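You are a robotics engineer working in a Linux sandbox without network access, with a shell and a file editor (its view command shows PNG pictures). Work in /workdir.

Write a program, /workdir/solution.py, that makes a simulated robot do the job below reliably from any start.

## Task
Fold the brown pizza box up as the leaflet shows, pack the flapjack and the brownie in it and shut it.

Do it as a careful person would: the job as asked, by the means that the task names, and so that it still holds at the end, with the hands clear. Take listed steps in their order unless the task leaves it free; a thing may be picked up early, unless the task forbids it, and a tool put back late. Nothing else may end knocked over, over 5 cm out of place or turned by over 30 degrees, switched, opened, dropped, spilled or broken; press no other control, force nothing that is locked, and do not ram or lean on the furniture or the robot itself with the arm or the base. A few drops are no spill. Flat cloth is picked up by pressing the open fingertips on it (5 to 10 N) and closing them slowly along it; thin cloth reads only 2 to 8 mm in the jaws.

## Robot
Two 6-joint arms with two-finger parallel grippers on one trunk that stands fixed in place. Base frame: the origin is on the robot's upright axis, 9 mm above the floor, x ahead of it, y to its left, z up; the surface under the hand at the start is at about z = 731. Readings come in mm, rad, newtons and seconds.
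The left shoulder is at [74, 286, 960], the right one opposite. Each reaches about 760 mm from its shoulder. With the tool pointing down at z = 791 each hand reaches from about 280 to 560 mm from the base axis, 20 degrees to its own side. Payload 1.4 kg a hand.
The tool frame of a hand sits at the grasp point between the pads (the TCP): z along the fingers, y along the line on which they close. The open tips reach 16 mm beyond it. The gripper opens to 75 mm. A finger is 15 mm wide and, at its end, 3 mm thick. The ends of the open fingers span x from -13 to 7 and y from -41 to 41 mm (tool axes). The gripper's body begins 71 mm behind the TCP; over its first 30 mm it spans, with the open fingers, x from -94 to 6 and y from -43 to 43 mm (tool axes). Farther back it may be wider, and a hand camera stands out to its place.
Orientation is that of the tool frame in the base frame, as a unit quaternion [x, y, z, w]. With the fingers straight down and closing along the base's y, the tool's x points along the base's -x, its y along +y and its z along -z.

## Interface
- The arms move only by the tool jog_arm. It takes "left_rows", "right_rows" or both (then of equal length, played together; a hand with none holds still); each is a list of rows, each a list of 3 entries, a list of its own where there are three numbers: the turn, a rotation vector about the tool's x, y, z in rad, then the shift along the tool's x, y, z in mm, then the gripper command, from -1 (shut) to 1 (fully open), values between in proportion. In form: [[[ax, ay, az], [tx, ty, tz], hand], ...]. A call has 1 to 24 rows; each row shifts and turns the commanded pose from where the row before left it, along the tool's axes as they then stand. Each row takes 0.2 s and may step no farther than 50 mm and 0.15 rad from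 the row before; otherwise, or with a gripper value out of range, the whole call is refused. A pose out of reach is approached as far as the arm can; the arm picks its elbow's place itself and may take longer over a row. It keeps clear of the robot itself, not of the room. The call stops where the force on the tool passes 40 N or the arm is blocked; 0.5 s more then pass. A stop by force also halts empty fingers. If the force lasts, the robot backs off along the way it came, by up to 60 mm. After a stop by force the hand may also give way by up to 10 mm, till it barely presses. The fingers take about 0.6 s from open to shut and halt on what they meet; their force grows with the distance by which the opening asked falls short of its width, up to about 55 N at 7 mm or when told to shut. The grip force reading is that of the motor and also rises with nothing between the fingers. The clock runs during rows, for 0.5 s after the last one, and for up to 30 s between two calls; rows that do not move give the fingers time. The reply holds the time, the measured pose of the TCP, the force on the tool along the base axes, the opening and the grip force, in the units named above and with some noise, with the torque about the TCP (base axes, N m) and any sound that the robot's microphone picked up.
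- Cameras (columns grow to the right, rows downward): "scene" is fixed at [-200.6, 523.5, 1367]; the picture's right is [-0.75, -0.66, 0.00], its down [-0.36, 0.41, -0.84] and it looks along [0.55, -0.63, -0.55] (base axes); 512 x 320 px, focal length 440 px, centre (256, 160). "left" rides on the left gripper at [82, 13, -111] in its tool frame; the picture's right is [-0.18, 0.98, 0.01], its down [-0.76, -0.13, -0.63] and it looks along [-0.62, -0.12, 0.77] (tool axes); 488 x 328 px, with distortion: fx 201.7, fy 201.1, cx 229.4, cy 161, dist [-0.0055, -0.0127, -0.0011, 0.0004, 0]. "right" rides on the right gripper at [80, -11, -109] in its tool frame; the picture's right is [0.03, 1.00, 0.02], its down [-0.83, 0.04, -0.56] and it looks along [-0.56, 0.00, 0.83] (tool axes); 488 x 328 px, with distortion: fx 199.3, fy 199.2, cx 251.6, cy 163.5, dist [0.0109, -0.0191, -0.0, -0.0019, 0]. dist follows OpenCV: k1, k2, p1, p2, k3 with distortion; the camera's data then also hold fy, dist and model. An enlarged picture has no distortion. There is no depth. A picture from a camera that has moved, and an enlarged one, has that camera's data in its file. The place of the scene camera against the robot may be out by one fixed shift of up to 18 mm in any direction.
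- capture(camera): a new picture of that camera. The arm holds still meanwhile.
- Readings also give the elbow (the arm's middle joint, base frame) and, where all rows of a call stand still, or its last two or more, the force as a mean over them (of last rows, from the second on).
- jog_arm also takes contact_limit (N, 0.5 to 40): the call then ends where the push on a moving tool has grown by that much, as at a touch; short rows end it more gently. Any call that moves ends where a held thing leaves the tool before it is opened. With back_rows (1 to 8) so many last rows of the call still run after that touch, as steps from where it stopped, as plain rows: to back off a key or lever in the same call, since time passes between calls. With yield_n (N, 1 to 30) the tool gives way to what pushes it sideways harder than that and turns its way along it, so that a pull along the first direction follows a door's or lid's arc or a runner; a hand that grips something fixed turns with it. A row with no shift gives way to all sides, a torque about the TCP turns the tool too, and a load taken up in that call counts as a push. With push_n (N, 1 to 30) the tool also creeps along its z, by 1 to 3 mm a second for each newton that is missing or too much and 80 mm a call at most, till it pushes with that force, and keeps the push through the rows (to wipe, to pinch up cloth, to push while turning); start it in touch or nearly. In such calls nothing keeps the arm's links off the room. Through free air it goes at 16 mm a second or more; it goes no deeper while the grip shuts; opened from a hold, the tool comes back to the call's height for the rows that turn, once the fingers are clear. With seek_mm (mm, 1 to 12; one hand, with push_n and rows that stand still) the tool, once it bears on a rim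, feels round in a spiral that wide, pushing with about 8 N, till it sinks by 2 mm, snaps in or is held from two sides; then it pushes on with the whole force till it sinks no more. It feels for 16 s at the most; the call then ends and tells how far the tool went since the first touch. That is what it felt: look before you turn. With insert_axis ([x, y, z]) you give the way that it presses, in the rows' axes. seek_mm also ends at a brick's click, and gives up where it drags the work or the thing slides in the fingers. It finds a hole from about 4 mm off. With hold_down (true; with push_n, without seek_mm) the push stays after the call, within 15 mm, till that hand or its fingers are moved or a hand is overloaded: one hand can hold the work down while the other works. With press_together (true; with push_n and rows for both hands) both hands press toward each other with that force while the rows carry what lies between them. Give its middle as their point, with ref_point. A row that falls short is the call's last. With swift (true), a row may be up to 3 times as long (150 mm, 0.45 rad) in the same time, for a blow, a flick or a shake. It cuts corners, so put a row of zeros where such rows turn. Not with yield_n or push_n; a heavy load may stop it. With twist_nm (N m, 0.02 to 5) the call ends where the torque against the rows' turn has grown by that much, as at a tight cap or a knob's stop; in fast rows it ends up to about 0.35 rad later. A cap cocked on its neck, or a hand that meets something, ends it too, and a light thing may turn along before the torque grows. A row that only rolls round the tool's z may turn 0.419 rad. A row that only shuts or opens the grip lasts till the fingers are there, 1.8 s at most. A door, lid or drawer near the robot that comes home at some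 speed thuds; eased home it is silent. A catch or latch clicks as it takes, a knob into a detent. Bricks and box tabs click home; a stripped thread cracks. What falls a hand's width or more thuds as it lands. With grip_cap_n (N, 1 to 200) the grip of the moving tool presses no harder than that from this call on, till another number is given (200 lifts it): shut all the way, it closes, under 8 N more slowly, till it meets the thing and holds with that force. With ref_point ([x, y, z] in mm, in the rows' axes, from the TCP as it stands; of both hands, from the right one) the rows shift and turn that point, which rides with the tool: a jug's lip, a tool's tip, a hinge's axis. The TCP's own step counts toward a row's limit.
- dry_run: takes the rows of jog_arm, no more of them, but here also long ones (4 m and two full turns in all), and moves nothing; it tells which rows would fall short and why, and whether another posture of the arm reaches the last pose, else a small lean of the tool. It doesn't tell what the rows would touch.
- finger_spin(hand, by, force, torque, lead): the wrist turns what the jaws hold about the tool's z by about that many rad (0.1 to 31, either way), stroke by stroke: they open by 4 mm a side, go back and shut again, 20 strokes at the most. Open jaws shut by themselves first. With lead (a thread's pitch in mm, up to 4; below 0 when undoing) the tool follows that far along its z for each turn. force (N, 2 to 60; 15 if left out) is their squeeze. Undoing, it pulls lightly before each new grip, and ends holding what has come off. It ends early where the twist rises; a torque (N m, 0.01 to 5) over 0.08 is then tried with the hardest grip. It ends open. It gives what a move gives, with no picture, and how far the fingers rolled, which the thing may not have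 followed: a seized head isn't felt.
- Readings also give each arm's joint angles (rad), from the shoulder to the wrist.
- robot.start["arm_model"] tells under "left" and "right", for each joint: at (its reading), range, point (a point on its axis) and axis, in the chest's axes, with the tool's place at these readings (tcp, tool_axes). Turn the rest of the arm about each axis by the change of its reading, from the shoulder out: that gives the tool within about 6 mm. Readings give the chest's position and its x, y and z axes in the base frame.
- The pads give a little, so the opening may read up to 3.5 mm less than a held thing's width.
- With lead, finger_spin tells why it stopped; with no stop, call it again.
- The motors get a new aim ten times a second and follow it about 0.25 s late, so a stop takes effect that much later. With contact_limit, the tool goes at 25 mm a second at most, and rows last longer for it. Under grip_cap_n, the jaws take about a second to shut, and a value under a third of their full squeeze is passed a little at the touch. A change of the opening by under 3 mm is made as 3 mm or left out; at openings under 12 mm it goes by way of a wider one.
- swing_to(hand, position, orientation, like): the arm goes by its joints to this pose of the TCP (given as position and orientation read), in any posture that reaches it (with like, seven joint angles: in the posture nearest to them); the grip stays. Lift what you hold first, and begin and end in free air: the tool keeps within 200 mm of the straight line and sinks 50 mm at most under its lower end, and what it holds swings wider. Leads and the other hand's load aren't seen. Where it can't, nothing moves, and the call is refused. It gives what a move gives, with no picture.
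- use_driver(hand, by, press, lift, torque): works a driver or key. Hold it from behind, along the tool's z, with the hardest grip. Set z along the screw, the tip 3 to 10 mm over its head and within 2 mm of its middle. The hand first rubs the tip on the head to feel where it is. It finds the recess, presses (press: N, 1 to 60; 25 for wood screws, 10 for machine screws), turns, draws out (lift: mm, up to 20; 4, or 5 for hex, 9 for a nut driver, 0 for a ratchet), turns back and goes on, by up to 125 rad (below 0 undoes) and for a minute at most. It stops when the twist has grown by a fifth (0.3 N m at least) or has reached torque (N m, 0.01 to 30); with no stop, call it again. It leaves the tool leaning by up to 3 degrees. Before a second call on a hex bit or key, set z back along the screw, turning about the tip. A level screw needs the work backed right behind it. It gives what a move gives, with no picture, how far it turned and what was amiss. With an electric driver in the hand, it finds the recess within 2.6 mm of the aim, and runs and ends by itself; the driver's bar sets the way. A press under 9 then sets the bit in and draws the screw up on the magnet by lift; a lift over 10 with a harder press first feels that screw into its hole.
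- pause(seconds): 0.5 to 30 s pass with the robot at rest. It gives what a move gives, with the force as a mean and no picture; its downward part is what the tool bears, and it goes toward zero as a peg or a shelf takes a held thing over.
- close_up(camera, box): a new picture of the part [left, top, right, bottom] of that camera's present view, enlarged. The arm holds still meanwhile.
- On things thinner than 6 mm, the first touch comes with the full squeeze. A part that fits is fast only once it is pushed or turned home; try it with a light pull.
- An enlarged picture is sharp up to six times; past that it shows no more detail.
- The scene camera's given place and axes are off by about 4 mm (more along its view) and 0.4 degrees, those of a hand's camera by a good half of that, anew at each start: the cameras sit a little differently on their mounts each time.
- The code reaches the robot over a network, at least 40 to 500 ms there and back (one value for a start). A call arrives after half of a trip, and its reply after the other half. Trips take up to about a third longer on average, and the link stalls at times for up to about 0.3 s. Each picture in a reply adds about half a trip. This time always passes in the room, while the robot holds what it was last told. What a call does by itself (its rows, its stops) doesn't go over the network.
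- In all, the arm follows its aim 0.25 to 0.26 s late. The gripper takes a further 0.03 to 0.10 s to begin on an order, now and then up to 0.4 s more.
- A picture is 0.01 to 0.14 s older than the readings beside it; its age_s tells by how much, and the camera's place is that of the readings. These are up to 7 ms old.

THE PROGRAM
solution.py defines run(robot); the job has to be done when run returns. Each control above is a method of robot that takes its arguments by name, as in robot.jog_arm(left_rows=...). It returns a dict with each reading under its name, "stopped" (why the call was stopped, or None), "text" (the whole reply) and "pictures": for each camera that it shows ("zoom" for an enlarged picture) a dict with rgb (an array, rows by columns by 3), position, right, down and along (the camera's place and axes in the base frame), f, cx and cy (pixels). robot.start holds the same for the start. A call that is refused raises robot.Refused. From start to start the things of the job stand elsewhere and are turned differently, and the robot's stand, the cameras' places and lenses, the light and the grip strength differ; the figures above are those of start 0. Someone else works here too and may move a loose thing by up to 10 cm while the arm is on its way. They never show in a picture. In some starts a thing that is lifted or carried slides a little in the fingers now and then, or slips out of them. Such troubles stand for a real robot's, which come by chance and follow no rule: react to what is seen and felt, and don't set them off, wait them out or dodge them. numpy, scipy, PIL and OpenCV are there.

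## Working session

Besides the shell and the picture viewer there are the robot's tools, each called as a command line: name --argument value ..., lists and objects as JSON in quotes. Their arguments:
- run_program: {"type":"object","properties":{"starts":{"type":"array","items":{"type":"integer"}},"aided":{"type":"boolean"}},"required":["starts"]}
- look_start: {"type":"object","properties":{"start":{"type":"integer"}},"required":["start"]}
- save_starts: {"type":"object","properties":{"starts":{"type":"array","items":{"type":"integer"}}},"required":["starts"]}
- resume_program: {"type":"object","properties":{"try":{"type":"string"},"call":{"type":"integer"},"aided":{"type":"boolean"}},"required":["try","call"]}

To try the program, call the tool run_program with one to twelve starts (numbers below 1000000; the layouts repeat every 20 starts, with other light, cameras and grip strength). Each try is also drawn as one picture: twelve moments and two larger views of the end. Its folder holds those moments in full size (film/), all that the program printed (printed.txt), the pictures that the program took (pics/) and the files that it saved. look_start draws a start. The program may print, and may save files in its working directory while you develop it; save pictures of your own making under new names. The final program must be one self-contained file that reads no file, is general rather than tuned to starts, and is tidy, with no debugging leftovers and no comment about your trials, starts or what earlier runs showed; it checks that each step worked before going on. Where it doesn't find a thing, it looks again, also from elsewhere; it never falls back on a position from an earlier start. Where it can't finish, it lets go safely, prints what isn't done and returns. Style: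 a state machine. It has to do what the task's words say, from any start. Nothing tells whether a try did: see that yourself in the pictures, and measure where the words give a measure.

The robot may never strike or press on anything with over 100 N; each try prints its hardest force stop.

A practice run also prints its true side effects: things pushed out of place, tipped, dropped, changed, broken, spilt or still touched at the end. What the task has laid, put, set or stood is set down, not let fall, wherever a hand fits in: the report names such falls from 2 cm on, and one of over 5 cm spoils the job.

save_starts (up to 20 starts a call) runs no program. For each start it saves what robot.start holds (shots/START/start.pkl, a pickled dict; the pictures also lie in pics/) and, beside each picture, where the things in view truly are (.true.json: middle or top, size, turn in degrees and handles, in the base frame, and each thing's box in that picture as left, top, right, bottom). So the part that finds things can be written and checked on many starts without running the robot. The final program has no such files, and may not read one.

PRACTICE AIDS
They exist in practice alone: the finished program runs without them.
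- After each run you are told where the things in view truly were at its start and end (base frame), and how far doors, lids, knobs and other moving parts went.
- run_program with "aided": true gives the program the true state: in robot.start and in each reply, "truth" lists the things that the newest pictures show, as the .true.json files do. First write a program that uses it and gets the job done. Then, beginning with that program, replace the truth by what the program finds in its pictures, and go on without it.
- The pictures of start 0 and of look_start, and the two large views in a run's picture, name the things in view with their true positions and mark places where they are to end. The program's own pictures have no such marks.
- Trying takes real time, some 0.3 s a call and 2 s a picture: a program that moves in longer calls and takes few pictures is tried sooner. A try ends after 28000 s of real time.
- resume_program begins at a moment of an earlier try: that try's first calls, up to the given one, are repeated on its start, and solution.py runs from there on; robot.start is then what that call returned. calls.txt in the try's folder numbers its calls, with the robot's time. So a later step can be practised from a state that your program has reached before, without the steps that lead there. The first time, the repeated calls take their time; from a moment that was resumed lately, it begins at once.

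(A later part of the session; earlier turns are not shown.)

```bash
cd /workdir && cat dev/rig.py dev/arm.py
```

```text
from belief import *  #DEV
from clear import *  #DEV
from collections import Counter
from contextlib import contextmanager, suppress

PARKED = np.array([-0.25, 0.1, 1.6, 1.3, 1.57, 0.0])
RAISED = np.array([0.25, 1.45, 1.25])       # shoulder, elbow and wrist with the hand high above everything
ARMS_APART = 24.0
MOST_LACK = 13.0


class Rehearsed(Exception):
    """Ends the rehearsal of a stroke, with the room that the hands would lack."""


class Rig(Belief):
    """Moves both arms and keeps them clear of each other, of the robot, of the box and of the other things."""

    def __init__(self, robot):
        super().__init__(robot.start)
        self.robot, self.heard, self.things = robot, "", {}
        self.rehearsing, self.chosen = False, Counter()

    # Motion

    def jog(self, aims, checked, **options):
        """Makes one call of the robot, unless it tells beforehand that a row would fall short."""
        before = {arm: arm.aim for arm in aims}
        rows = {arm.side + "_rows": [arm.row(*aim) for aim in its] for arm, its in aims.items()}
        if checked and "fall short" in self.robot.dry_run(**rows)["text"]:
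            debug('! dry', self.robot.dry[:150], round(sphere_gap(*[arm_spheres(a, a.aim, a.opening) for a in self.arms])))  #DEV
            for arm in aims:
                arm.let_be()
                arm.aim = before[arm]
            raise OutOfReach("a hand would come too near to the robot")
        reply = self.robot.jog_arm(**rows, **options)
        for arm in self.arms:
            arm.read(reply)
        if reply.get('heard'): debug('! sound', reply['heard'])  #DEV
        self.heard += reply.get("heard") or ""
        return reply

    def send(self, aims, rest=1, checked=True, **options):
        """Plays the arms' aims together, and some rows of rest. Card that springs away from a finger stops
        the robot as a lost load would; the move then goes on from there."""
        aims = {arm: arm.spaced(its) for arm, its in aims.items()}
        count = max(map(len, aims.values())) + rest
        aims = {arm: its + its[-1:] * (count - len(its)) for arm, its in aims.items()}
        for first in range(0, count, 24):
            reply = self.jog({arm: its[first:first + 24] for arm, its in aims.items()}, checked, **options)
            stopped = reply["stopped"] or ""
            if "left the tool" in stopped and not (self.left.holding or self.right.holding):
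                debug('!', stopped[:60])  #DEV
                row = re.search(r"row (\d+)", stopped)
                done = first + (int(row[1]) - 1 if row else 0)
                remaining = {arm: aims[arm][done:] if arm in aims else [(arm.aim, arm.opening)] for arm in self.arms}
                for arm in self.arms:
                    arm.aim = arm.q.copy()
                return self.send(remaining, 1, checked, **options)
            if stopped or "out of reach" in reply["text"]:
                for arm in self.arms:
                    arm.let_be() if stopped else self.reset(arm)
                raise Trouble("a move was cut short: %s" % (stopped or "out of reach"))

    def play(self, steps, **options):
        for arm, its in steps.items():
            if min(arm.chain.margin(q) for q, _, _ in its) < 0.01:
                debug(min((q for q, _, _ in its), key=arm.chain.margin).round(2).tolist())  #DEV
                raise OutOfReach("the %s hand can't reach" % arm.side)
        self.send({arm: arm.aims(its) for arm, its in steps.items()}, **options)

    def go(self, arm, *ways, **options):
        self.play({arm: arm.lines(ways)}, **options)

    def wait(self, seconds):
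        for _ in range(int(np.ceil(seconds / 30))):
            reply = self.robot.pause(seconds=float(seconds / np.ceil(seconds / 30)))
            for arm in self.arms:
                arm.read(reply)

    def reset(self, arm):
        """Tells the robot anew, as an absolute pose, that an arm is meant to be where it is."""
        debug('! reset', arm.side, (1000 * (arm.aim - arm.q)).round())  #DEV
        arm.let_be()
        T = arm.chain.pose(arm.aim)
        with suppress(self.robot.Refused):
            arm.read(self.robot.swing_to(hand=arm.side, position=T[:3, 3].tolist(), like=np.insert(arm.aim, 2, 0).tolist(),
                                         orientation=Rotation.from_matrix(T[:3, :3]).as_quat().tolist()))

    def trim(self, arm, within=0.8):
        """Nudges a hand in free air until it is where it was asked to be."""
        for _ in range(5):
            if np.linalg.norm(apply(arm.pose(), TIP) - apply(arm.goal(), TIP)) < within:
                break
            self.send({arm: [arm.trimmed_aim()]})

    def follow(self, arm, ways, axes, low, high, force, slack=5.0):
        """Goes through the waypoints against a load, which is learned on the way in each waypoint's own axes
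        and kept within bounds. The waypoints go along when the box and the hand that holds it give way.
        Gives how many of them were reached."""
        force, holder = np.array(force, float), self.other(arm)
        held = apply(holder.pose(), TIP)

        def lag_behind(way, R):
            pose = frame(origin=(apply(holder.pose(), TIP) - held) * [1, 1, 0]) @ way.pose
            return pose, R.T @ (apply(pose, way.at) - apply(arm.pose(), way.at))

        for reached, (way, R) in enumerate(zip(ways, axes)):
            pose, lag = lag_behind(way, R)
            for tries in range(12 if lag[0] > 0 or way is ways[-1] else -1, -1, -1):
                try:
                    self.go(arm, Way(pose, way.opening, R @ force, way.step, way.at))
                except OutOfReach:
                    return reached
                pose, lag = lag_behind(way, R)
                debug("follow", reached, force, lag, (pose - way.pose)[:2, 3], watch(self))  #DEV
                lag[0] += max(abs(lag[1]) - 7, 0)
                give = (R.T @ arm.chain.jacobian(arm.q, way.at)[:3]) ** 2 @ (1 / STIFFNESS)
                was, force = force, np.clip(force + 0.7 * lag / give, low, high)
                if lag[0] < slack and (abs(force[1] - was[1]) * give[1] < slack or lag[0] < -slack):
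                    break
                if lag[0] >= slack and (was[0] >= high[0] or not tries):
                    return reached
        return len(ways)

    # Planning

    def other(self, arm):
        return self.left if arm is self.right else self.right

    @contextmanager
    def supposing(self, angles):
        """Lets moves be planned for the box as it is going to be."""
        present, self.angles = self.angles, {**self.angles, **angles}
        try:
            yield
        finally:
            self.angles = present

    def rehearse(self, stroke, place):
        """The room that the hands would lack for a stroke if the box lay at a place. Nothing moves."""
        present, self.places[-1], self.rehearsing = self.places[-1], place, True
        try:
            stroke()
        except Rehearsed as rehearsed:
            return rehearsed.args[0]
        finally:
            self.places[-1], self.rehearsing = present, False

    def can_slide(self, to):
        """Whether the box gets to a place without pushing the other things."""
        frames = panel_frames(self.angles)
        outline = np.array([apply(frames[name], [*ends[0], 0]) for name, ends in zip(LINE_PANELS, LINE_ENDS)])
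        passed = [apply(lying(*place, TABLE), outline) for place in np.linspace(self.places[-1], to, 5)]
        gaps = np.array([[block_gap(points, block) for block in self.things.values()] for points in passed])
        return (gaps >= np.minimum(gaps[0], 8)).all()

    def cramp(self, spheres, touch=(), aloft=True):
        """By how many mm an arm would lack room from the robot, the box, the other things and the table; aloft,
        also from whatever else may lie on the table."""
        local = np.c_[apply(inverse(self.box()), spheres[:, :3]), spheres[:, 3]]
        fingers, frames = 2 * len(FINGER), panel_frames(self.angles)
        gaps = panel_gaps(local, frames)
        standing = [gaps[name][:fingers].min() for name, T in frames.items()
                    if touch is not None and name not in touch and T[2, 2] < 0.98]
        heights = local[:, 2] - local[:, 3]
        lacks = [trunk_lack(spheres), 14 - min(gap[fingers:].min() for gap in gaps.values()),
                 58 - heights.min() if aloft else 16 - heights[fingers:].min(), 2 * (9 - min(standing, default=9))]
        lacks += [max(6 - block_gap(spheres[:fingers], block), 14 - block_gap(spheres[fingers:], block))
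                  for name, block in self.things.items() if name not in (touch or ())]
        self.why = lacks  #DEV
        return max(0, *lacks)

    def rate(self, arm, plan, options):
        """For each option whose waypoints, plan(option), the arm can reach: the lack of room, the option, and the
        spheres that the arm fills, truly and as it is told, which is what the robot keeps clear. Options count
        less if they come late or were chosen for this stroke before."""
        for rank, option in enumerate(options):
            worst, filled, told = 0, [], []
            for way in plan(option):
                q = arm.joints_for(way.pose)
                aim = q + arm.press_angles(q, way.push)
                worst = max(worst, 120 * (0.15 - min(arm.chain.margin(q), 0.1 + arm.chain.margin(aim))))
                if worst <= MOST_LACK:
                    filled.append(arm_spheres(arm, q, way.opening))
                    told.append(arm_spheres(arm, aim, way.opening) if way.push.any() else filled[-1])
                    worst = max(worst, trunk_lack(told[-1]), 0 if way.on_box else self.cramp(filled[-1], way.touch, False))
                if worst > MOST_LACK:
                    if os.environ.get('WHY'): print(option, len(filled), round(worst), np.round(getattr(self, "why", 0)), q.round(2).tolist())  #DEV
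                    break
            else:
                worst += 2 * rank / len(options) + min(2 * self.chosen[option], 5)
                yield worst, option, [spheres[spheres[:, 3] > 2.5] for spheres in map(np.vstack, (filled, told))]

    def choose(self, arm, plan, options):
        """The first of the options that leave an arm most room to work alone; the other one is parked."""
        others = arm_spheres(self.other(arm), PARKED, FULL_OPEN)
        best, least = None, MOST_LACK + 4
        for lack, option, (spheres, _) in self.rate(arm, plan, options):
            if os.environ.get('WHY'): print(option, lack, sphere_gap(spheres, others))  #DEV
            lack += max(0, ARMS_APART - sphere_gap(spheres, others))
            if lack < least:
                best, least = [option], lack
            if least < 2:
                break
        self.settle(best, least)
        self.park(self.other(arm))
        return best[0]

    def choose_both(self, arm, plan, options, others_plan, others_options):
        """An option for each arm, such that they can work side by side."""
        firsts, seconds = (sorted(self.rate(*its), key=lambda rated: rated[0]) for its in
                           ((arm, plan, options), (self.other(arm), others_plan, others_options)))
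        best, least = None, MOST_LACK + 4
        for first, second in sorted(product(firsts[:60], seconds[:80]), key=lambda pair: pair[0][0] + pair[1][0]):
            lack = first[0] + second[0]
            if lack >= least:
                break
            for stride in (5, 1):
                if lack < least:
                    gap = min(sphere_gap(some[::stride], others[::stride]) for some, others in zip(first[2], second[2]))
                    lack = first[0] + second[0] + max(0, ARMS_APART - gap)
            if os.environ.get('WHY'): print('pair', first[1], second[1], round(first[0]), round(second[0]), [round(sphere_gap(*s)) for s in zip(first[2], second[2])])  #DEV
            if lack < least:
                best, least = (first[1], second[1]), lack
        self.settle(best, least)
        return best

    def settle(self, choice, lack):
        if self.rehearsing:
            raise Rehearsed(lack)
        debug("! choose", "", choice, round(lack, 1))  #DEV
        if choice is None:
            raise Trouble("the hands have no room to work")
        self.chosen.update(choice)

    def travel(self, arm, q, opening=FULL_OPEN, first=False):
        """Takes a hand through free air to these joint angles, over the box and round the other arm,
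        which is parked if this one goes first and finds it in the way."""
        other = self.other(arm)
        others = arm_spheres(other, other.q, other.width)

        def raised(q, by):
            return np.r_[q[0], q[1:4] + by * (RAISED - q[1:4]), q[4:]]

        def lack(route):
            passed = (arm_spheres(arm, a + share * (b - a), opening)
                      for a, b in zip(route, route[1:]) for share in np.arange(0.05, 1, 0.1))
            return max(max(self.cramp(spheres), ARMS_APART - sphere_gap(spheres, others)) for spheres in passed)

        best, least = None, np.inf
        for by in (0, 0.2, 0.45, 0.7, 1):
            route = [arm.wanted] + [raised(arm.wanted, by), raised(q, by)] * (by > 0) + [q]
            cost = lack(route) + 2 * by
            if cost < least:
                best, least = route, cost
            if cost < 2 * by + 1:
                break
        if first and least > 4:
            self.park(other)
            return self.travel(arm, q, opening)
        if least > 10: debug("! travel", arm.side, round(least), max([round(self.cramp(arm_spheres(arm, a + t * (b - a), opening))), i, round(t, 2), np.argmax(self.why).item()] for i, (a, b) in enumerate(zip(best, best[1:])) for t in np.arange(0.05, 1, 0.1).tolist()))  #DEV
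        if least > 22:
            raise Trouble("the %s hand has no free way" % arm.side)
        self.play({arm: arm.sweep(best, opening)}, rest=2)

    def park(self, arm):
        if not np.allclose(arm.wanted, PARKED):
            self.travel(arm, PARKED)

    def hover(self, arm, way, height=85.0, first=True):
        """Takes a hand to a height over a waypoint."""
        lift = TABLE + height - apply(way.pose, TIP)[2]
        self.travel(arm, arm.joints_for(frame(origin=lift * UP) @ way.pose), way.opening, first)

    def lift_off(self, arm, height=85.0):
        """Stops pressing, where the hand has got to, and raises it straight up."""
        here = frame(arm.goal()[:3, :3], (arm.pose() if arm.push.any() else arm.goal())[:3, 3])
        lift = max(TABLE + height - apply(here, TIP)[2], 10)
        self.go(arm, Way(frame(origin=6 * UP) @ here, step=10), Way(frame(origin=lift * UP) @ here, step=15))
        if np.abs(arm.aim - arm.q).max() > 0.075:
            self.reset(arm)

    def back_out(self, arm):
        """Lets go of the card and draws a hand back above the box: along its fingers, or else upward."""
        for back in (-arm.pose()[:3, 2], UP, unit((0.6, 0, 1))):
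            here = arm.pose()
            length = (TABLE + 100 - apply(here, TIP)[2]) / max(back[2], 0.6)
            if length > 25:
                ways = [Way(here, min(arm.width + 14, FULL_OPEN), step=4), Way(frame(origin=length * back) @ here, step=8)]
                with suppress(Trouble):
                    self.send({arm: arm.aims(arm.lines(ways))}, checked=False)
            self.reset(arm)
            if length <= 25:
                return
from box import *  #DEV

FULL_OPEN = 75.0
DRAG = np.array([7, 21, 15, 13, 15, 15]) * 1e-3         # rad by which friction lets each joint trail
STIFFNESS = np.array([80, 80, 80, 10, 10, 10]) * 1e3    # N mm / rad
TIP = np.array([0.0, 0.0, 16.0])
UP = np.array([0.0, 0.0, 1.0])

# An arm's unknown errors: foot turn and shift, joint zeros, sag under weight, play, hand turn and shift.
ERROR_MEAN = np.r_[0, -0.02, 0, 0, 0, 0, [0] * 6, 0.008, 0, 0.008, 0.015, 0.003, [0.001] * 5, [0] * 6]
ERROR_SPREAD = np.r_[[0.008] * 3, [12] * 3, 0.015, 0.02, 0.02, 0.05, 0.03, 0.07, 0.015, 0.015, 0.015, 0.02,
                     [0.001] * 6, [0.005] * 3, [1.5] * 3]


class Trouble(Exception):
    """A step did not work."""


class OutOfReach(Trouble):
    """The robot can't make a move."""


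class Way:
    """A waypoint: true hand pose, opening, force to press with at a point of the hand, mm per row, the only
    standing panels and things that may be touched (None: any panel), and whether the box is no obstacle at all."""

    def __init__(self, pose, opening=None, push=(0, 0, 0), step=20.0, at=TIP, touch=None, on_box=False):
        self.pose, self.opening, self.step, self.at, self.touch, self.on_box = pose, opening, step, at, touch, on_box
        self.push = np.r_[push, np.cross(pose[:3, :3] @ (at - TIP), push)]


class Arm:
    """One arm: what it was told, what it reads, and where its hand truly is."""

    def __init__(self, side, start):
        self.side = side
        self.chain = Chain(start["arm_model"][side], np.array(start["chest position"]))
        self.errors = ERROR_MEAN.copy()
        self.aim = np.array(start["arm_model"][side]["at"])[JOINTS]
        self.opening, self.push, self.lead = FULL_OPEN, np.zeros(6), np.zeros(6)
        self.holding = False
        self.read(start)
        self.wanted = self.q.copy()
        self.mount = inverse(self.chain.pose(self.aim)) @ camera_frame(start["pictures"][side])
        self.lens = self.mount.copy()

    def read(self, reply):
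        q = np.array(reply[self.side + "_joint angles"])[JOINTS]
        J = self.chain.jacobian(q)[:3]
        miss = np.array(reply[self.side + "_position"]) - self.chain.pose(q)[:3, 3]
        self.q = q + J.T @ np.linalg.solve(J @ J.T + 4e4 * np.eye(3), miss)
        self.width = reply[self.side + "_gripper_width"]
        self.force = np.array(reply.get(self.side + "_mean force", reply[self.side + "_wrist_force"]))

    def let_be(self):
        """Takes the place that the arm has got to as the one that it was told."""
        self.aim, self.wanted, self.push, self.lead = self.q.copy(), self.q.copy(), np.zeros(6), np.zeros(6)

    def back_drag(self, q):
        """The friction against turning each joint backward; the shoulder then lifts the arm's weight."""
        reach = np.linalg.norm((self.chain.pose(q)[:3, 3] - self.chain.points[0])[:2])
        return np.r_[DRAG[0], 0.003 + 6e-5 * reach, DRAG[2:]]

    def strain(self):
        """To which side of its play each joint is drawn, from -1 to 1."""
        return np.clip((self.aim - self.q) / DRAG, -1, 1)

    def corrected(self, q, strain=0.0, slopes=False):
        """True hand pose at these joint readings; with slopes, also its change (hand axes) with each error."""
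        e, chain = self.errors, self.chain
        lever = -chain.jacobian(q, (-44, 0, -90))[2] / [1, 400, 300, 100, 100, 1]
        bends = np.hstack([np.eye(6), np.diag(lever)[:, 1:5], -np.eye(6) * strain])
        true = q + bends @ e[6:22]
        R = turn(e[:3])
        T = frame(R, e[3:6] + chain.points[1] - R @ chain.points[1]) @ chain.pose(true) @ frame(turn(e[22:25]), e[25:])
        if not slopes:
            return T
        J = chain.jacobian(true)
        back = T[:3, :3].T
        foot = np.block([[back, np.zeros((3, 3))], [back @ np.cross(np.eye(3), T[:3, 3] - chain.points[1]).T, back]])
        return T, np.hstack([foot, np.vstack([back @ R @ J[3:], back @ R @ J[:3]]) @ bends, np.eye(6)])

    def pose(self):
        return self.corrected(self.q, self.strain())

    def goal(self):
        """The pose that was last asked for."""
        return self.corrected(self.wanted)

    def joints_for(self, pose):
        read = pose
        for _ in range(3):
            q = self.chain.solve(read)
            read = self.chain.pose(q) @ inverse(self.corrected(q)) @ pose
        return self.chain.solve(read)

    def press_angles(self, q, push):
        return self.chain.jacobian(q, TIP).T @ push / STIFFNESS

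    def lines(self, ways):
        """Steps (joints, opening, push) along straight lines through the waypoints."""
        T, opening, push, steps = self.goal(), self.opening, self.push, []
        for way in ways:
            to_open = opening if way.opening is None else way.opening
            swing = np.linalg.norm(turn_vector(T[:3, :3].T @ way.pose[:3, :3]))
            length = max(np.linalg.norm(way.pose[:3, 3] - T[:3, 3]), 100 * swing, abs(to_open - opening) / 2,
                         2 * np.linalg.norm((way.push - push)[:3]))
            count = max(1, int(np.ceil(max(length / way.step, swing / 0.09) - 1e-3)))
            for share in np.arange(1, count + 1) / count:
                steps.append((self.joints_for(blend(T, way.pose, share)), opening + share * (to_open - opening),
                              push + share * (way.push - push)))
            T, opening, push = way.pose, to_open, way.push
        return steps

    def sweep(self, route, opening=FULL_OPEN):
        """Steps along straight lines of the joints, eased at both ends."""
        legs = (np.abs(np.diff(route, axis=0)) / [0.06, 0.06, 0.06, 0.08, 0.08, 0.09]).max(1) + 1e-6
        count = int(legs.sum()) + 2
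        gone = legs.sum() * (1 - np.cos(np.pi * np.arange(1, count + 1) / count)) / 2
        joints = np.array([np.interp(gone, np.r_[0, legs.cumsum()], angles) for angles in np.transpose(route)])
        return [(q, opening, np.zeros(6)) for q in joints.T]

    def aims(self, steps):
        """What to tell the joints and the fingers for these steps; each joint is led by what friction takes back."""
        aims = []
        for q, opening, push in steps:
            self.lead = np.clip(self.lead + 5 * (q - self.wanted), -0.95 * self.back_drag(q), 0.95 * DRAG)
            self.wanted, self.opening, self.push = q, opening, push
            aims.append((q + self.lead + self.press_angles(q, push), opening))
        return aims

    def trimmed_aim(self):
        """An aim that takes up what each joint still lacks."""
        lack = self.wanted - self.q + self.errors[16:22] * self.strain()
        drag = np.where(lack > 0, DRAG, self.back_drag(self.q))
        lead = np.sign(lack) * np.clip((self.aim - self.q) * np.sign(lack), 0.75 * drag, 1.6 * drag)
        self.lead = np.where(np.abs(lack) > 0.0012, lead, self.aim - self.wanted)
        return self.wanted + self.lead, self.opening

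    def spaced(self, aims):
        """The aims within the joints' ranges, with more between those that lie over a row apart."""
        spaced, A = [], self.chain.pose(self.aim)
        for aim, opening in aims:
            aim = np.clip(aim, self.chain.limits[:, 0] + 0.015, self.chain.limits[:, 1] - 0.015)
            B = self.chain.pose(aim)
            spin, shift = np.linalg.norm(twist(inverse(A) @ B).reshape(2, 3), axis=1)
            count = int(max(shift / 48, spin / 0.145)) + 1
            spaced += [(self.chain.solve(blend(A, B, i / count)), opening) for i in range(1, count)] + [(aim, opening)]
            A = B
        return spaced

    def row(self, aim, opening):
        step = twist(inverse(self.chain.pose(self.aim)) @ self.chain.pose(aim))
        self.aim = aim
        return [step[:3].tolist(), step[3:].tolist(), float(np.clip(2 * opening / FULL_OPEN - 1, -1, 1))]
```

```bash
cd /workdir && cat dev/job.py dev/look.py
```

```text
from fold import *  #DEV
from pack import *  #DEV
from collections import Counter
from functools import partial

MOST_TURNS = 16
MOST_MOVES = 4
PRY_FORCES = (14, 16, 13, 18)

# Where the box's floor (x, y, yaw) leaves the hands most room for each kind of work, and what is far from there.
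FLAT_SPOT, WALLS_SPOT, LID_SPOT = (350, -170, 0), (378, -160, 0.05), (372, -80, 0.09)
FAR = np.array([15, 50, 0.1])

# For each panel that is pried up or bent over: where along it a hand may work, and where the other one may hold.
PRIES = {
    "side+": ((0, 15), [(-40, 20), (-40, 35)]),
    "side-": ((0, 15), [(40, 20), (40, 35)]),
    "inner": ((0,), [(0, -30), (-20, -30)]),
    "wing+": ((25, 40), [(-40, -195), (-40, -180)]),
    "wing-": ((25, 40), [(40, -195), (40, -180)]),
    "flap": ((-20, 0), [(-25, -200), (-10, -200)]),
}
GRIPS = {
    "side+": ((-30, -55), [(-45, 60)]),
    "side-": ((-30, -55), [(25, 60), (0, 75)]),
    "wing+": ((25, 0), [(-45, -195), (-45, -175)]),
    "wing-": ((25, 0, -20), [(35, -180), (15, -170)]),
    "flap": ((0, 25), [(-35, -200), (-35, -185)]),
}


class Job:
    """The state machine. A state goes by what was last measured: it gives True if its step is done, and otherwise
    makes one stroke toward that and measures again."""

    def __init__(self, robot):
        self.rig = Rig(robot)
        self.nearest, self.strokes, self.choices = None, Counter(), {}
        self.state, self.turns, self.upset = 0, 0, False

    STATES = (
        ("survey", "find the box and the board"),
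        ("sides", "fold up the sides"),
        ("ears", "fold in the ears"),
        ("front_wall", "fold up the front wall"),
        ("inner_wall", "roll in the inner wall and lock its tabs"),
        ("lid_edges", "fold up the lid's wings and flap"),
        ("back_wall", "fold up the back wall"),
        ("pack", "pack the flapjack and the brownie"),
        ("shut", "shut the lid"),
    )

    def run(self):
        while self.state < len(self.STATES) and self.turns < MOST_TURNS:
            self.turns += 1
            turn_begins(self)  #DEV
            try:
                if self.upset:
                    self.recover()
                if getattr(self, self.STATES[self.state][0])():
                    self.state, self.turns = self.state + 1, 0
                    stage_done(self)  #DEV
            except (Trouble, self.rig.robot.Refused) as trouble:
                troubled(trouble)  #DEV
                print("While trying to %s: %s" % (self.STATES[self.state][1], trouble))
                self.upset = True
        self.finish()

    def recover(self):
        for arm in self.rig.arms:
            self.rig.back_out(arm)
        if self.state:
            inspect(self.rig, self.rig.right)
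        self.upset = False

    def finish(self):
        for move, arm in product((self.rig.back_out, self.rig.park)[not self.upset:], self.rig.arms):
            try:
                move(arm)
            except (Trouble, self.rig.robot.Refused) as trouble:
                print("While clearing the hands: %s" % trouble)
        undone = [words for _, words in self.STATES[self.state:]]
        print("Not done: %s." % "; ".join(undone) if undone else "The box is folded, packed and shut.")

    # Helpers of the states

    def roomier_place(self, stroke, slide, spot):
        """A place near the spot with clearly more room for a stroke, if that is needed and the box can get there.
        Its floor never comes much nearer to the table's edge than the blank lay."""
        rig, here = self.rig, self.rig.places[-1]
        best, least, tried = None, rig.rehearse(stroke, here) - 3, [here]
        yaws = np.radians(np.arange(-24, 17, 4)) if slide is carry_box else here[2:]
        places = np.array(list(product(range(300, 421, 10), range(-260, -39, 20), yaws)))
        for place in places[np.linalg.norm((places - spot) / FAR, axis=1).argsort()]:
            if least < (2 if best is None else 3) or len(tried) > 30:
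                break
            new = np.linalg.norm((place - tried) / FAR, axis=1).min() > 0.9
            if new and place[0] > self.nearest + 55 and rig.can_slide(place):
                tried.append(place)
                lack = rig.rehearse(stroke, place)
                if lack < least and rig.rehearse(partial(slide, rig, place), here) < 8:
                    best, least = place, lack
        if len(tried) > 1: debug("! place", stroke.func.__name__, place_of(rig.box()).round(), None if best is None else best * [1, 1, 57.3], round(least, 1), len(tried))  #DEV
        return best

    def work(self, spot, looker, stroke, *arguments):
        """Makes a stroke and measures what it did. Where the hands lack room for it, the box is moved instead."""
        rig, kind, stroke = self.rig, (stroke, *arguments[:1]), partial(stroke, self.rig, *arguments)
        rig.chosen = self.choices.setdefault(kind, Counter())
        slide = carry_box if rig.angles["side+"] > 60 else drag_box
        place = self.roomier_place(stroke, slide, spot) if self.strokes["move", self.state] < MOST_MOVES else None
        if place is None:
            self.strokes[kind] += 1
            stroke()
        else:
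            self.strokes["move", self.state] += 1
            slide(rig, place)
        inspect(rig, looker if place is None else rig.right)

    def pry(self, spot, name, arm):
        self.work(spot, arm, pry_up, name, arm, *PRIES[name], PRY_FORCES[self.strokes[pry_up, name] % len(PRY_FORCES)])

    def stands(self, spot, name, least, angles, dwells):
        """Gives whether a panel rests at least this steeply, and else bends it, farther and longer each time."""
        rig, bends = self.rig, self.strokes[bend_over, name]
        if rig.angles[name] >= least - 2 * np.clip(bends - 1, 0, 4):
            return True
        if rig.angles[name] < 13:
            self.pry(spot, name, rig.right)
        else:
            nth = min(bends, len(angles) - 1) if rig.angles[name] > 0.6 * least else 0
            self.work(spot, rig.right, bend_over, name, *GRIPS[name], angles[nth], dwells[nth])
        return False

    # States

    def survey(self):
        rig = self.rig
        find_box(rig)
        calibrate(rig, rig.right)
        calibrate(rig, rig.left)
        rig.things = find_things(rig)
        self.nearest = apply(rig.box(), [(-SIDE_END, v, 0) for v in (-EAR_V, EAR_V)])[:, 0].min()
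        return True

    def sides(self):
        return all(self.stands(spot, name, 76, (147, 150), (60, 150))
                   for spot, name in ((FLAT_SPOT, "side+"), (WALLS_SPOT, "side-")))

    def ears(self):
        rig = self.rig
        for name in ("back ear+", "back ear-", "front ear+", "front ear-"):
            if rig.angles[name] < 66:
                arm = rig.right if "back" in name else rig.left
                self.work(WALLS_SPOT, arm, tuck_ear, name, arm, min(146 + 7 * self.strokes[tuck_ear, name], 160))
                return False
        return True

    def front_wall(self):
        rig = self.rig
        if rig.angles["front"] > 45:
            return True
        if Stance(rig, "front").on_edge(front_shape(rig), 0)[1] < 10:
            self.pry(WALLS_SPOT, "inner", rig.left)
        else:
            self.work(WALLS_SPOT, rig.left, raise_front)
        return False

    def inner_wall(self):
        rig = self.rig
        if rig.angles["front"] > 80 and sum(front_shape(rig)) > 250:
            rig.angles = {**rig.angles, **LOCKED}
            return True
        for name in ("side+", "side-"):
            if rig.angles[name] < 78 and self.strokes[straighten, name] <= self.strokes[roll_and_lock,]:
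                self.work(LID_SPOT, rig.right, straighten, name)
                return False
        self.work(LID_SPOT, rig.left, roll_and_lock)
        return False

    def lid_edges(self):
        return (all(self.stands(LID_SPOT, name, 88, (163, 168), (10, 60)) for name in ("wing+", "wing-"))
                and self.stands(LID_SPOT, "flap", 50, (120, 132, 144), (0, 0, 0)))

    def back_wall(self):
        rig = self.rig
        if rig.angles["back"] > 22:
            return True
        self.work(LID_SPOT, rig.left, lift_lid if lid_end(rig)[1] < 30 else raise_back)
        return False

    def pack(self):
        rig = self.rig
        bars = find_bars(rig)
        loose = [bar for bar in bars if not any(lies_in(rig, bar, slot) for slot in SLOTS)]
        if not loose:
            return True
        free = next(slot for slot in SLOTS if not any(lies_in(rig, bar, slot) for bar in bars))
        self.work(LID_SPOT, rig.left, pack_bar, free, loose[0])
        return False

    def shut(self):
        rig = self.rig
        if rig.angles["back"] > 78 and abs(rig.angles["back"] + rig.angles["lid"] - 182) < 6:
            return True
        self.work(LID_SPOT, rig.left, shut_lid)
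        return False


def run(robot):
    Job(robot).run()
from rig import *  #DEV
from itertools import islice

DOWNWARD = np.diag([1.0, -1.0, -1.0])
SIGHT = np.array([-0.3, 0.0, 0.954])        # from a hand's camera into the free part of its picture
BOARD = 10.0
APEXES = np.array([[5.2, -38.6, 15.0], [5.2, 38.6, 15.0]])


def take_picture(rig, arm):
    return prepare(rig.robot.capture(camera=arm.side)["pictures"][arm.side])


def viewpoints(rig, arm, target, distance, slants=(0, 20)):
    """Joint angles at which a hand has room and sees a point, the upright ones first."""
    parked = arm_spheres(rig.other(arm), PARKED, FULL_OPEN)
    inward = unit((arm.chain.points[0] - target) * [1, 1, 0])
    for lean, slant, heading in product((0, 20, 40), slants, sorted(range(0, 360, 30), key=lambda h: abs(h - 180))):
        R = (turn(np.radians(lean) * np.cross(UP, inward)) @ turn([0, 0, np.radians(heading)])
             @ turn([0, np.radians(slant), 0]) @ DOWNWARD)
        q = arm.joints_for(frame(R, target - R @ (arm.lens[:3, 3] + distance * SIGHT)))
        if max((R @ SIGHT)[2], R[2, 2]) < -0.72 and arm.chain.margin(q) > 0.15:
            spheres = arm_spheres(arm, q, FULL_OPEN)
            if not rig.cramp(spheres) and sphere_gap(spheres, parked) > 70:
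                yield q


def view(rig, arm, q):
    """A picture from these joint angles, with the other arm out of the way."""
    rig.park(rig.other(arm))
    rig.travel(arm, q)
    return take_picture(rig, arm)


def overviews(rig, arm, spots, distance):
    """Pictures from high above some places on the table."""
    for spot in spots:
        q = next(viewpoints(rig, arm, np.array([*spot, TABLE]), distance, (0, -15)), None)
        if q is not None:
            yield view(rig, arm, q)


def find_box(rig):
    """Searches the whole work place for the box as far as it has been folded."""
    for arm, spots in ((rig.right, [(340, -210), (400, -120), (330, -330)]), (rig.left, [(350, 0)])):
        for picture in overviews(rig, arm, spots, 400):
            camera = arm.pose() @ arm.lens
            known = set(PANELS) - set(carried_by(rig.worked))
            ends = folded(visible_lines(rig.angles, np.array([-100, -60, 380.0]), known), rig.angles)
            places = search(picture, camera, ends[::1 + len(ends) // 100] + TABLE * UP, np.arange(200, 560, 8.0),
                            np.arange(-370, 60, 8.0), np.radians(np.arange(-64, 65, 2.0)), 6)
            rig.box_moved(6, 0.03, places[0])
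            rig.box_moved(3, 0.01, max(places, key=lambda at: (rig.measure(arm, picture, at)[0].match - 0.3).sum()))
            if rig.take_in(arm, picture) is not None:
                return
    raise Trouble("the box is not to be seen")


def clarity(rig, eye):
    """How well the angles of the creases that were worked on would show to an eye."""
    lines = visible_lines(rig.angles, eye, carried_by(rig.worked))
    rays = unit(folded(lines, rig.angles) - eye)
    sideways = unit(np.cross(rays[:, 0], rays[:, 1]))
    moved = [unit(folded(lines, {**rig.angles, name: rig.angles[name] + 1}) - eye) for name in rig.worked]
    slopes = np.einsum("nj,cnkj->cn", sideways, moved)
    return np.linalg.slogdet(np.eye(len(slopes)) + 1e6 * slopes @ slopes.T)[1] / len(slopes)


def close_views(rig, arm):
    """Views of the creases that were worked on, from places that lie well apart across them."""
    frames, names = panel_frames(rig.angles), rig.worked or ["floor"]
    target = 0.8 * np.mean([apply(frames[name], [*np.mean(PANELS[name][3], 0), 0]) for name in names], 0)
    axis = frames[names[0]][:3, :3] @ np.cross([*PANELS[names[0]][2], 0], UP) if rig.worked else UP
    places = [(q, apply(inverse(rig.box()) @ arm.corrected(q), arm.lens[:3, 3]))
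              for q in viewpoints(rig, arm, apply(rig.box(), target), 250)]
    places.sort(key=lambda place: 0.3 * np.abs(place[0] - arm.q).max() - (clarity(rig, place[1]) if rig.worked else 0))
    tried = []
    for apart, (q, eye) in product((100, 60, 20), places):
        if len(tried) < 4 and all(np.linalg.norm(np.cross(eye - other, axis)) > apart for other in tried):
            tried.append(eye)
            picture = view(rig, arm, q)
            camera = rig.take_in(arm, picture)
            if camera is not None:
                yield picture, line_marks(picture), camera


def inspect(rig, arm):
    """Measures where the box now is, and the angles of its creases."""
    rig.box_moved(5, 0.035)
    views = list(islice(close_views(rig, arm), 2))
    if len(views) < 2:
        find_box(rig)
        views = list(islice(close_views(rig, arm), 2))
    if not views:
        raise Trouble("the box's shape is not to be made out")
    rig.angles = find_shape(views, rig.angles, rig.worked)
    shape_report(rig, views)  #DEV
    rig.worked = []


def approach(rig, arm, way):
    """Takes a hand over a waypoint, and makes sure from there that the box still is where it was."""
    was = rig.box()
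    rig.hover(arm, way)
    if rig.take_in(arm, take_picture(rig, arm)) is None:
        inspect(rig, arm)
        if np.abs(twist(inverse(was) @ rig.box()) * [0, 0, 150, 1, 1, 0]).max() > 8:
            raise Trouble("the box has been moved")
        rig.hover(arm, way)


def fingertip_picture(rig, arm):
    whole = rig.robot.start["pictures"][arm.side]
    pixels = to_pixels(whole, apply(inverse(arm.lens), APEXES))
    size = np.array(whole["rgb"].shape[1::-1])
    part = np.r_[np.clip(pixels.min(0) - 22, 0, size - 40), np.clip(pixels.max(0) + 22, 40, size)]
    return rig.robot.close_up(camera=arm.side, box=part.astype(int).tolist())["pictures"]["zoom"]


def find_lens(arm, pictures):
    """The camera's place on the hand, by where enlarged pictures on different grounds show the open fingertips."""
    ys, zs = np.arange(-9, 9, 0.1), np.arange(9, -12, -0.1)
    rays = []
    for tip in APEXES:
        grid = apply(inverse(arm.mount), tip + np.stack(np.broadcast_arrays(0, ys[None], zs[:, None]), -1))
        red = np.max([cv2.remap(p["rgb"][..., 0], to_pixels(p, grid).astype(np.float32), None, cv2.INTER_LINEAR)
                      for p in pictures], 0)
        low, high = np.percentile(red[-30:], 8), np.median(red[:60])
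        labels, _ = ndimage.label(red < (low + high) / 2)
        finger = labels == labels[-1, red[-1].argmin()]
        top = finger.any(1).argmax()
        if high < 1.8 * low + 10 or not 5 < top < len(zs) - 30 or finger[top + 12].sum() > 50:
            return None
        rays.append(unit(tip + [0, ys[finger[top + 12]].mean(), zs[top]] - arm.mount[:3, 3]))
    square = [np.eye(3) - np.outer(ray, ray) for ray in rays]
    lens = np.linalg.solve(sum(square) + 0.02 * np.eye(3),
                           sum(A @ tip for A, tip in zip(square, APEXES)) + 0.02 * arm.mount[:3, 3])
    debug("lens", arm.side, lens - arm.mount[:3, 3])  #DEV
    return lens if np.linalg.norm(lens - arm.mount[:3, 3]) < 9 else None


def calibrate(rig, arm):
    """Learns an arm's errors by looking at the blank, each time from where the hand's pose is least sure."""
    def doubt(q):
        H = rig.predict(arm, q, np.zeros(6), len(rig.places) - 1)[1] * np.c_[[60, 60, 60, 1, 1, 1]]
        return np.trace(H @ rig.covariance @ H.T)

    def views(distance):
        spots = apply(rig.box(), [(0, v, 0) for v in ((70, -50, -190) if arm is rig.right else (150, 50, -60))])
        return [q for spot in spots for q in viewpoints(rig, arm, spot, distance, (-15, 10))]

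    def next_view(choice):
        rig.travel(arm, choice.pop(int(np.argmax([doubt(q) for q in choice]))))

    def look():
        if rig.take_in(arm, take_picture(rig, arm)) is None:
            find_box(rig)
            rig.park(rig.other(arm))

    rig.park(rig.other(arm))
    far, tips, lens = views(270), [], None
    while lens is None and len(tips) < 5:
        next_view(far)
        tips.append(fingertip_picture(rig, arm))
        look()
        lens = find_lens(arm, tips[-2:]) if len(tips) > 1 else None
    if lens is not None:
        for sight in rig.sights:
            if sight[0] is arm:
                sight[4][:] = sight[4] @ frame(origin=arm.lens[:3, 3] - lens)
        arm.lens[:3, 3] = lens
    near = views(215)
    for _ in range(4):
        next_view(near)
        look()


def largest_patch(mask, xs, ys, height, inset=0.0):
    """The block that stands on the table over the largest patch in a top view, if there is a large one."""
    labels, _ = ndimage.label(ndimage.binary_closing(ndimage.binary_opening(mask, iterations=2), iterations=4))
    i, j = np.nonzero(labels == 1 + np.bincount(labels.ravel(), minlength=2)[1:].argmax())
    if len(i) < 500:
        return None
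    middle, size, yaw = cv2.minAreaRect(np.c_[xs[i], ys[j]].astype(np.float32))
    return Block(lying(*middle, np.radians(yaw), TABLE), np.r_[np.divide(size, 2) - inset, height])


def find_board(rig):
    """The block that the board fills with the bars on it."""
    xs, ys = np.arange(170, 680, 4.0), np.arange(-120, 480, 4.0)
    for picture in overviews(rig, rig.left, [(370, 160), (460, 200), (300, 250), (400, 60), (420, 330)], 400):
        red = top_view(picture, redness(picture), rig.left.pose() @ rig.left.lens, frame(origin=(TABLE + BOARD) * UP), xs, ys)
        record(rig, picture, rig.left.pose() @ rig.left.lens, kind='board')  #DEV
        board = largest_patch(red < -0.15, xs, ys, BOARD + BAR[2])
        if board:
            return board
    raise Trouble("the board with the bars is not to be seen")


def find_leaflet(picture, camera):
    """The block behind the leaning leaflet, by the foot and the left edge of its white page."""
    xs, ys, yaws = np.arange(420, 720, 4.0), np.arange(-440, -120, 4.0), np.radians(np.arange(-30, 31, 2.0))
    upward, warm = np.array([0.5, 0, 0.866]), redness(picture, BLUE)
    pairs = ([((-7, -s, 0), 8 * upward - (0, s, 0)) for s in np.linspace(10, 280, 14)]
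             + [(s * upward + (0, 6, 0), s * upward - (0, 6, 0)) for s in np.linspace(10, 110, 7)])

    def contrast(yaw, pair):
        off, on = (top_view(picture, warm, camera, frame(origin=apply(lying(0, 0, yaw, TABLE), p)), xs, ys) for p in pair)
        return np.clip(off - on, -0.05, 0.25)

    scores = np.array([np.mean([contrast(yaw, pair) for pair in pairs], 0) for yaw in yaws])
    k, i, j = np.unravel_index(ndimage.gaussian_filter(scores, 0.7).argmax(), scores.shape)
    debug("leaflet", xs[i], ys[j], round(np.degrees(yaws[k])), scores[k, i, j].round(2))  #DEV
    half = np.array([60, 210, 153])
    pose = lying(xs[i], ys[j], yaws[k], TABLE) @ frame(turn([0, np.pi / 6, 0])) @ frame(origin=half * [1, -1, 1])
    return Block(pose, half) if scores[k, i, j] > 0.09 else None


def find_things(rig):
    """What stands round the box: beyond it the leaflet and the yellow cloth, if they are near, and the board."""
    picture = next(overviews(rig, rig.right, [(560, -260), (500, -260)], 400))
    camera = rig.right.pose() @ rig.right.lens
    record(rig, picture, camera, kind='things')  #DEV
    xs, ys = np.arange(420, 760, 4.0), np.arange(-300, 140, 4.0)
    yellow = top_view(picture, redness(picture, BLUE), camera, frame(origin=(TABLE + 10) * UP), xs, ys) > 0.4
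    things = {"leaflet": find_leaflet(picture, camera), "cloth": largest_patch(yellow, xs, ys, 45, 22),
              "board": find_board(rig)}
    return {name: block for name, block in things.items() if block}
```

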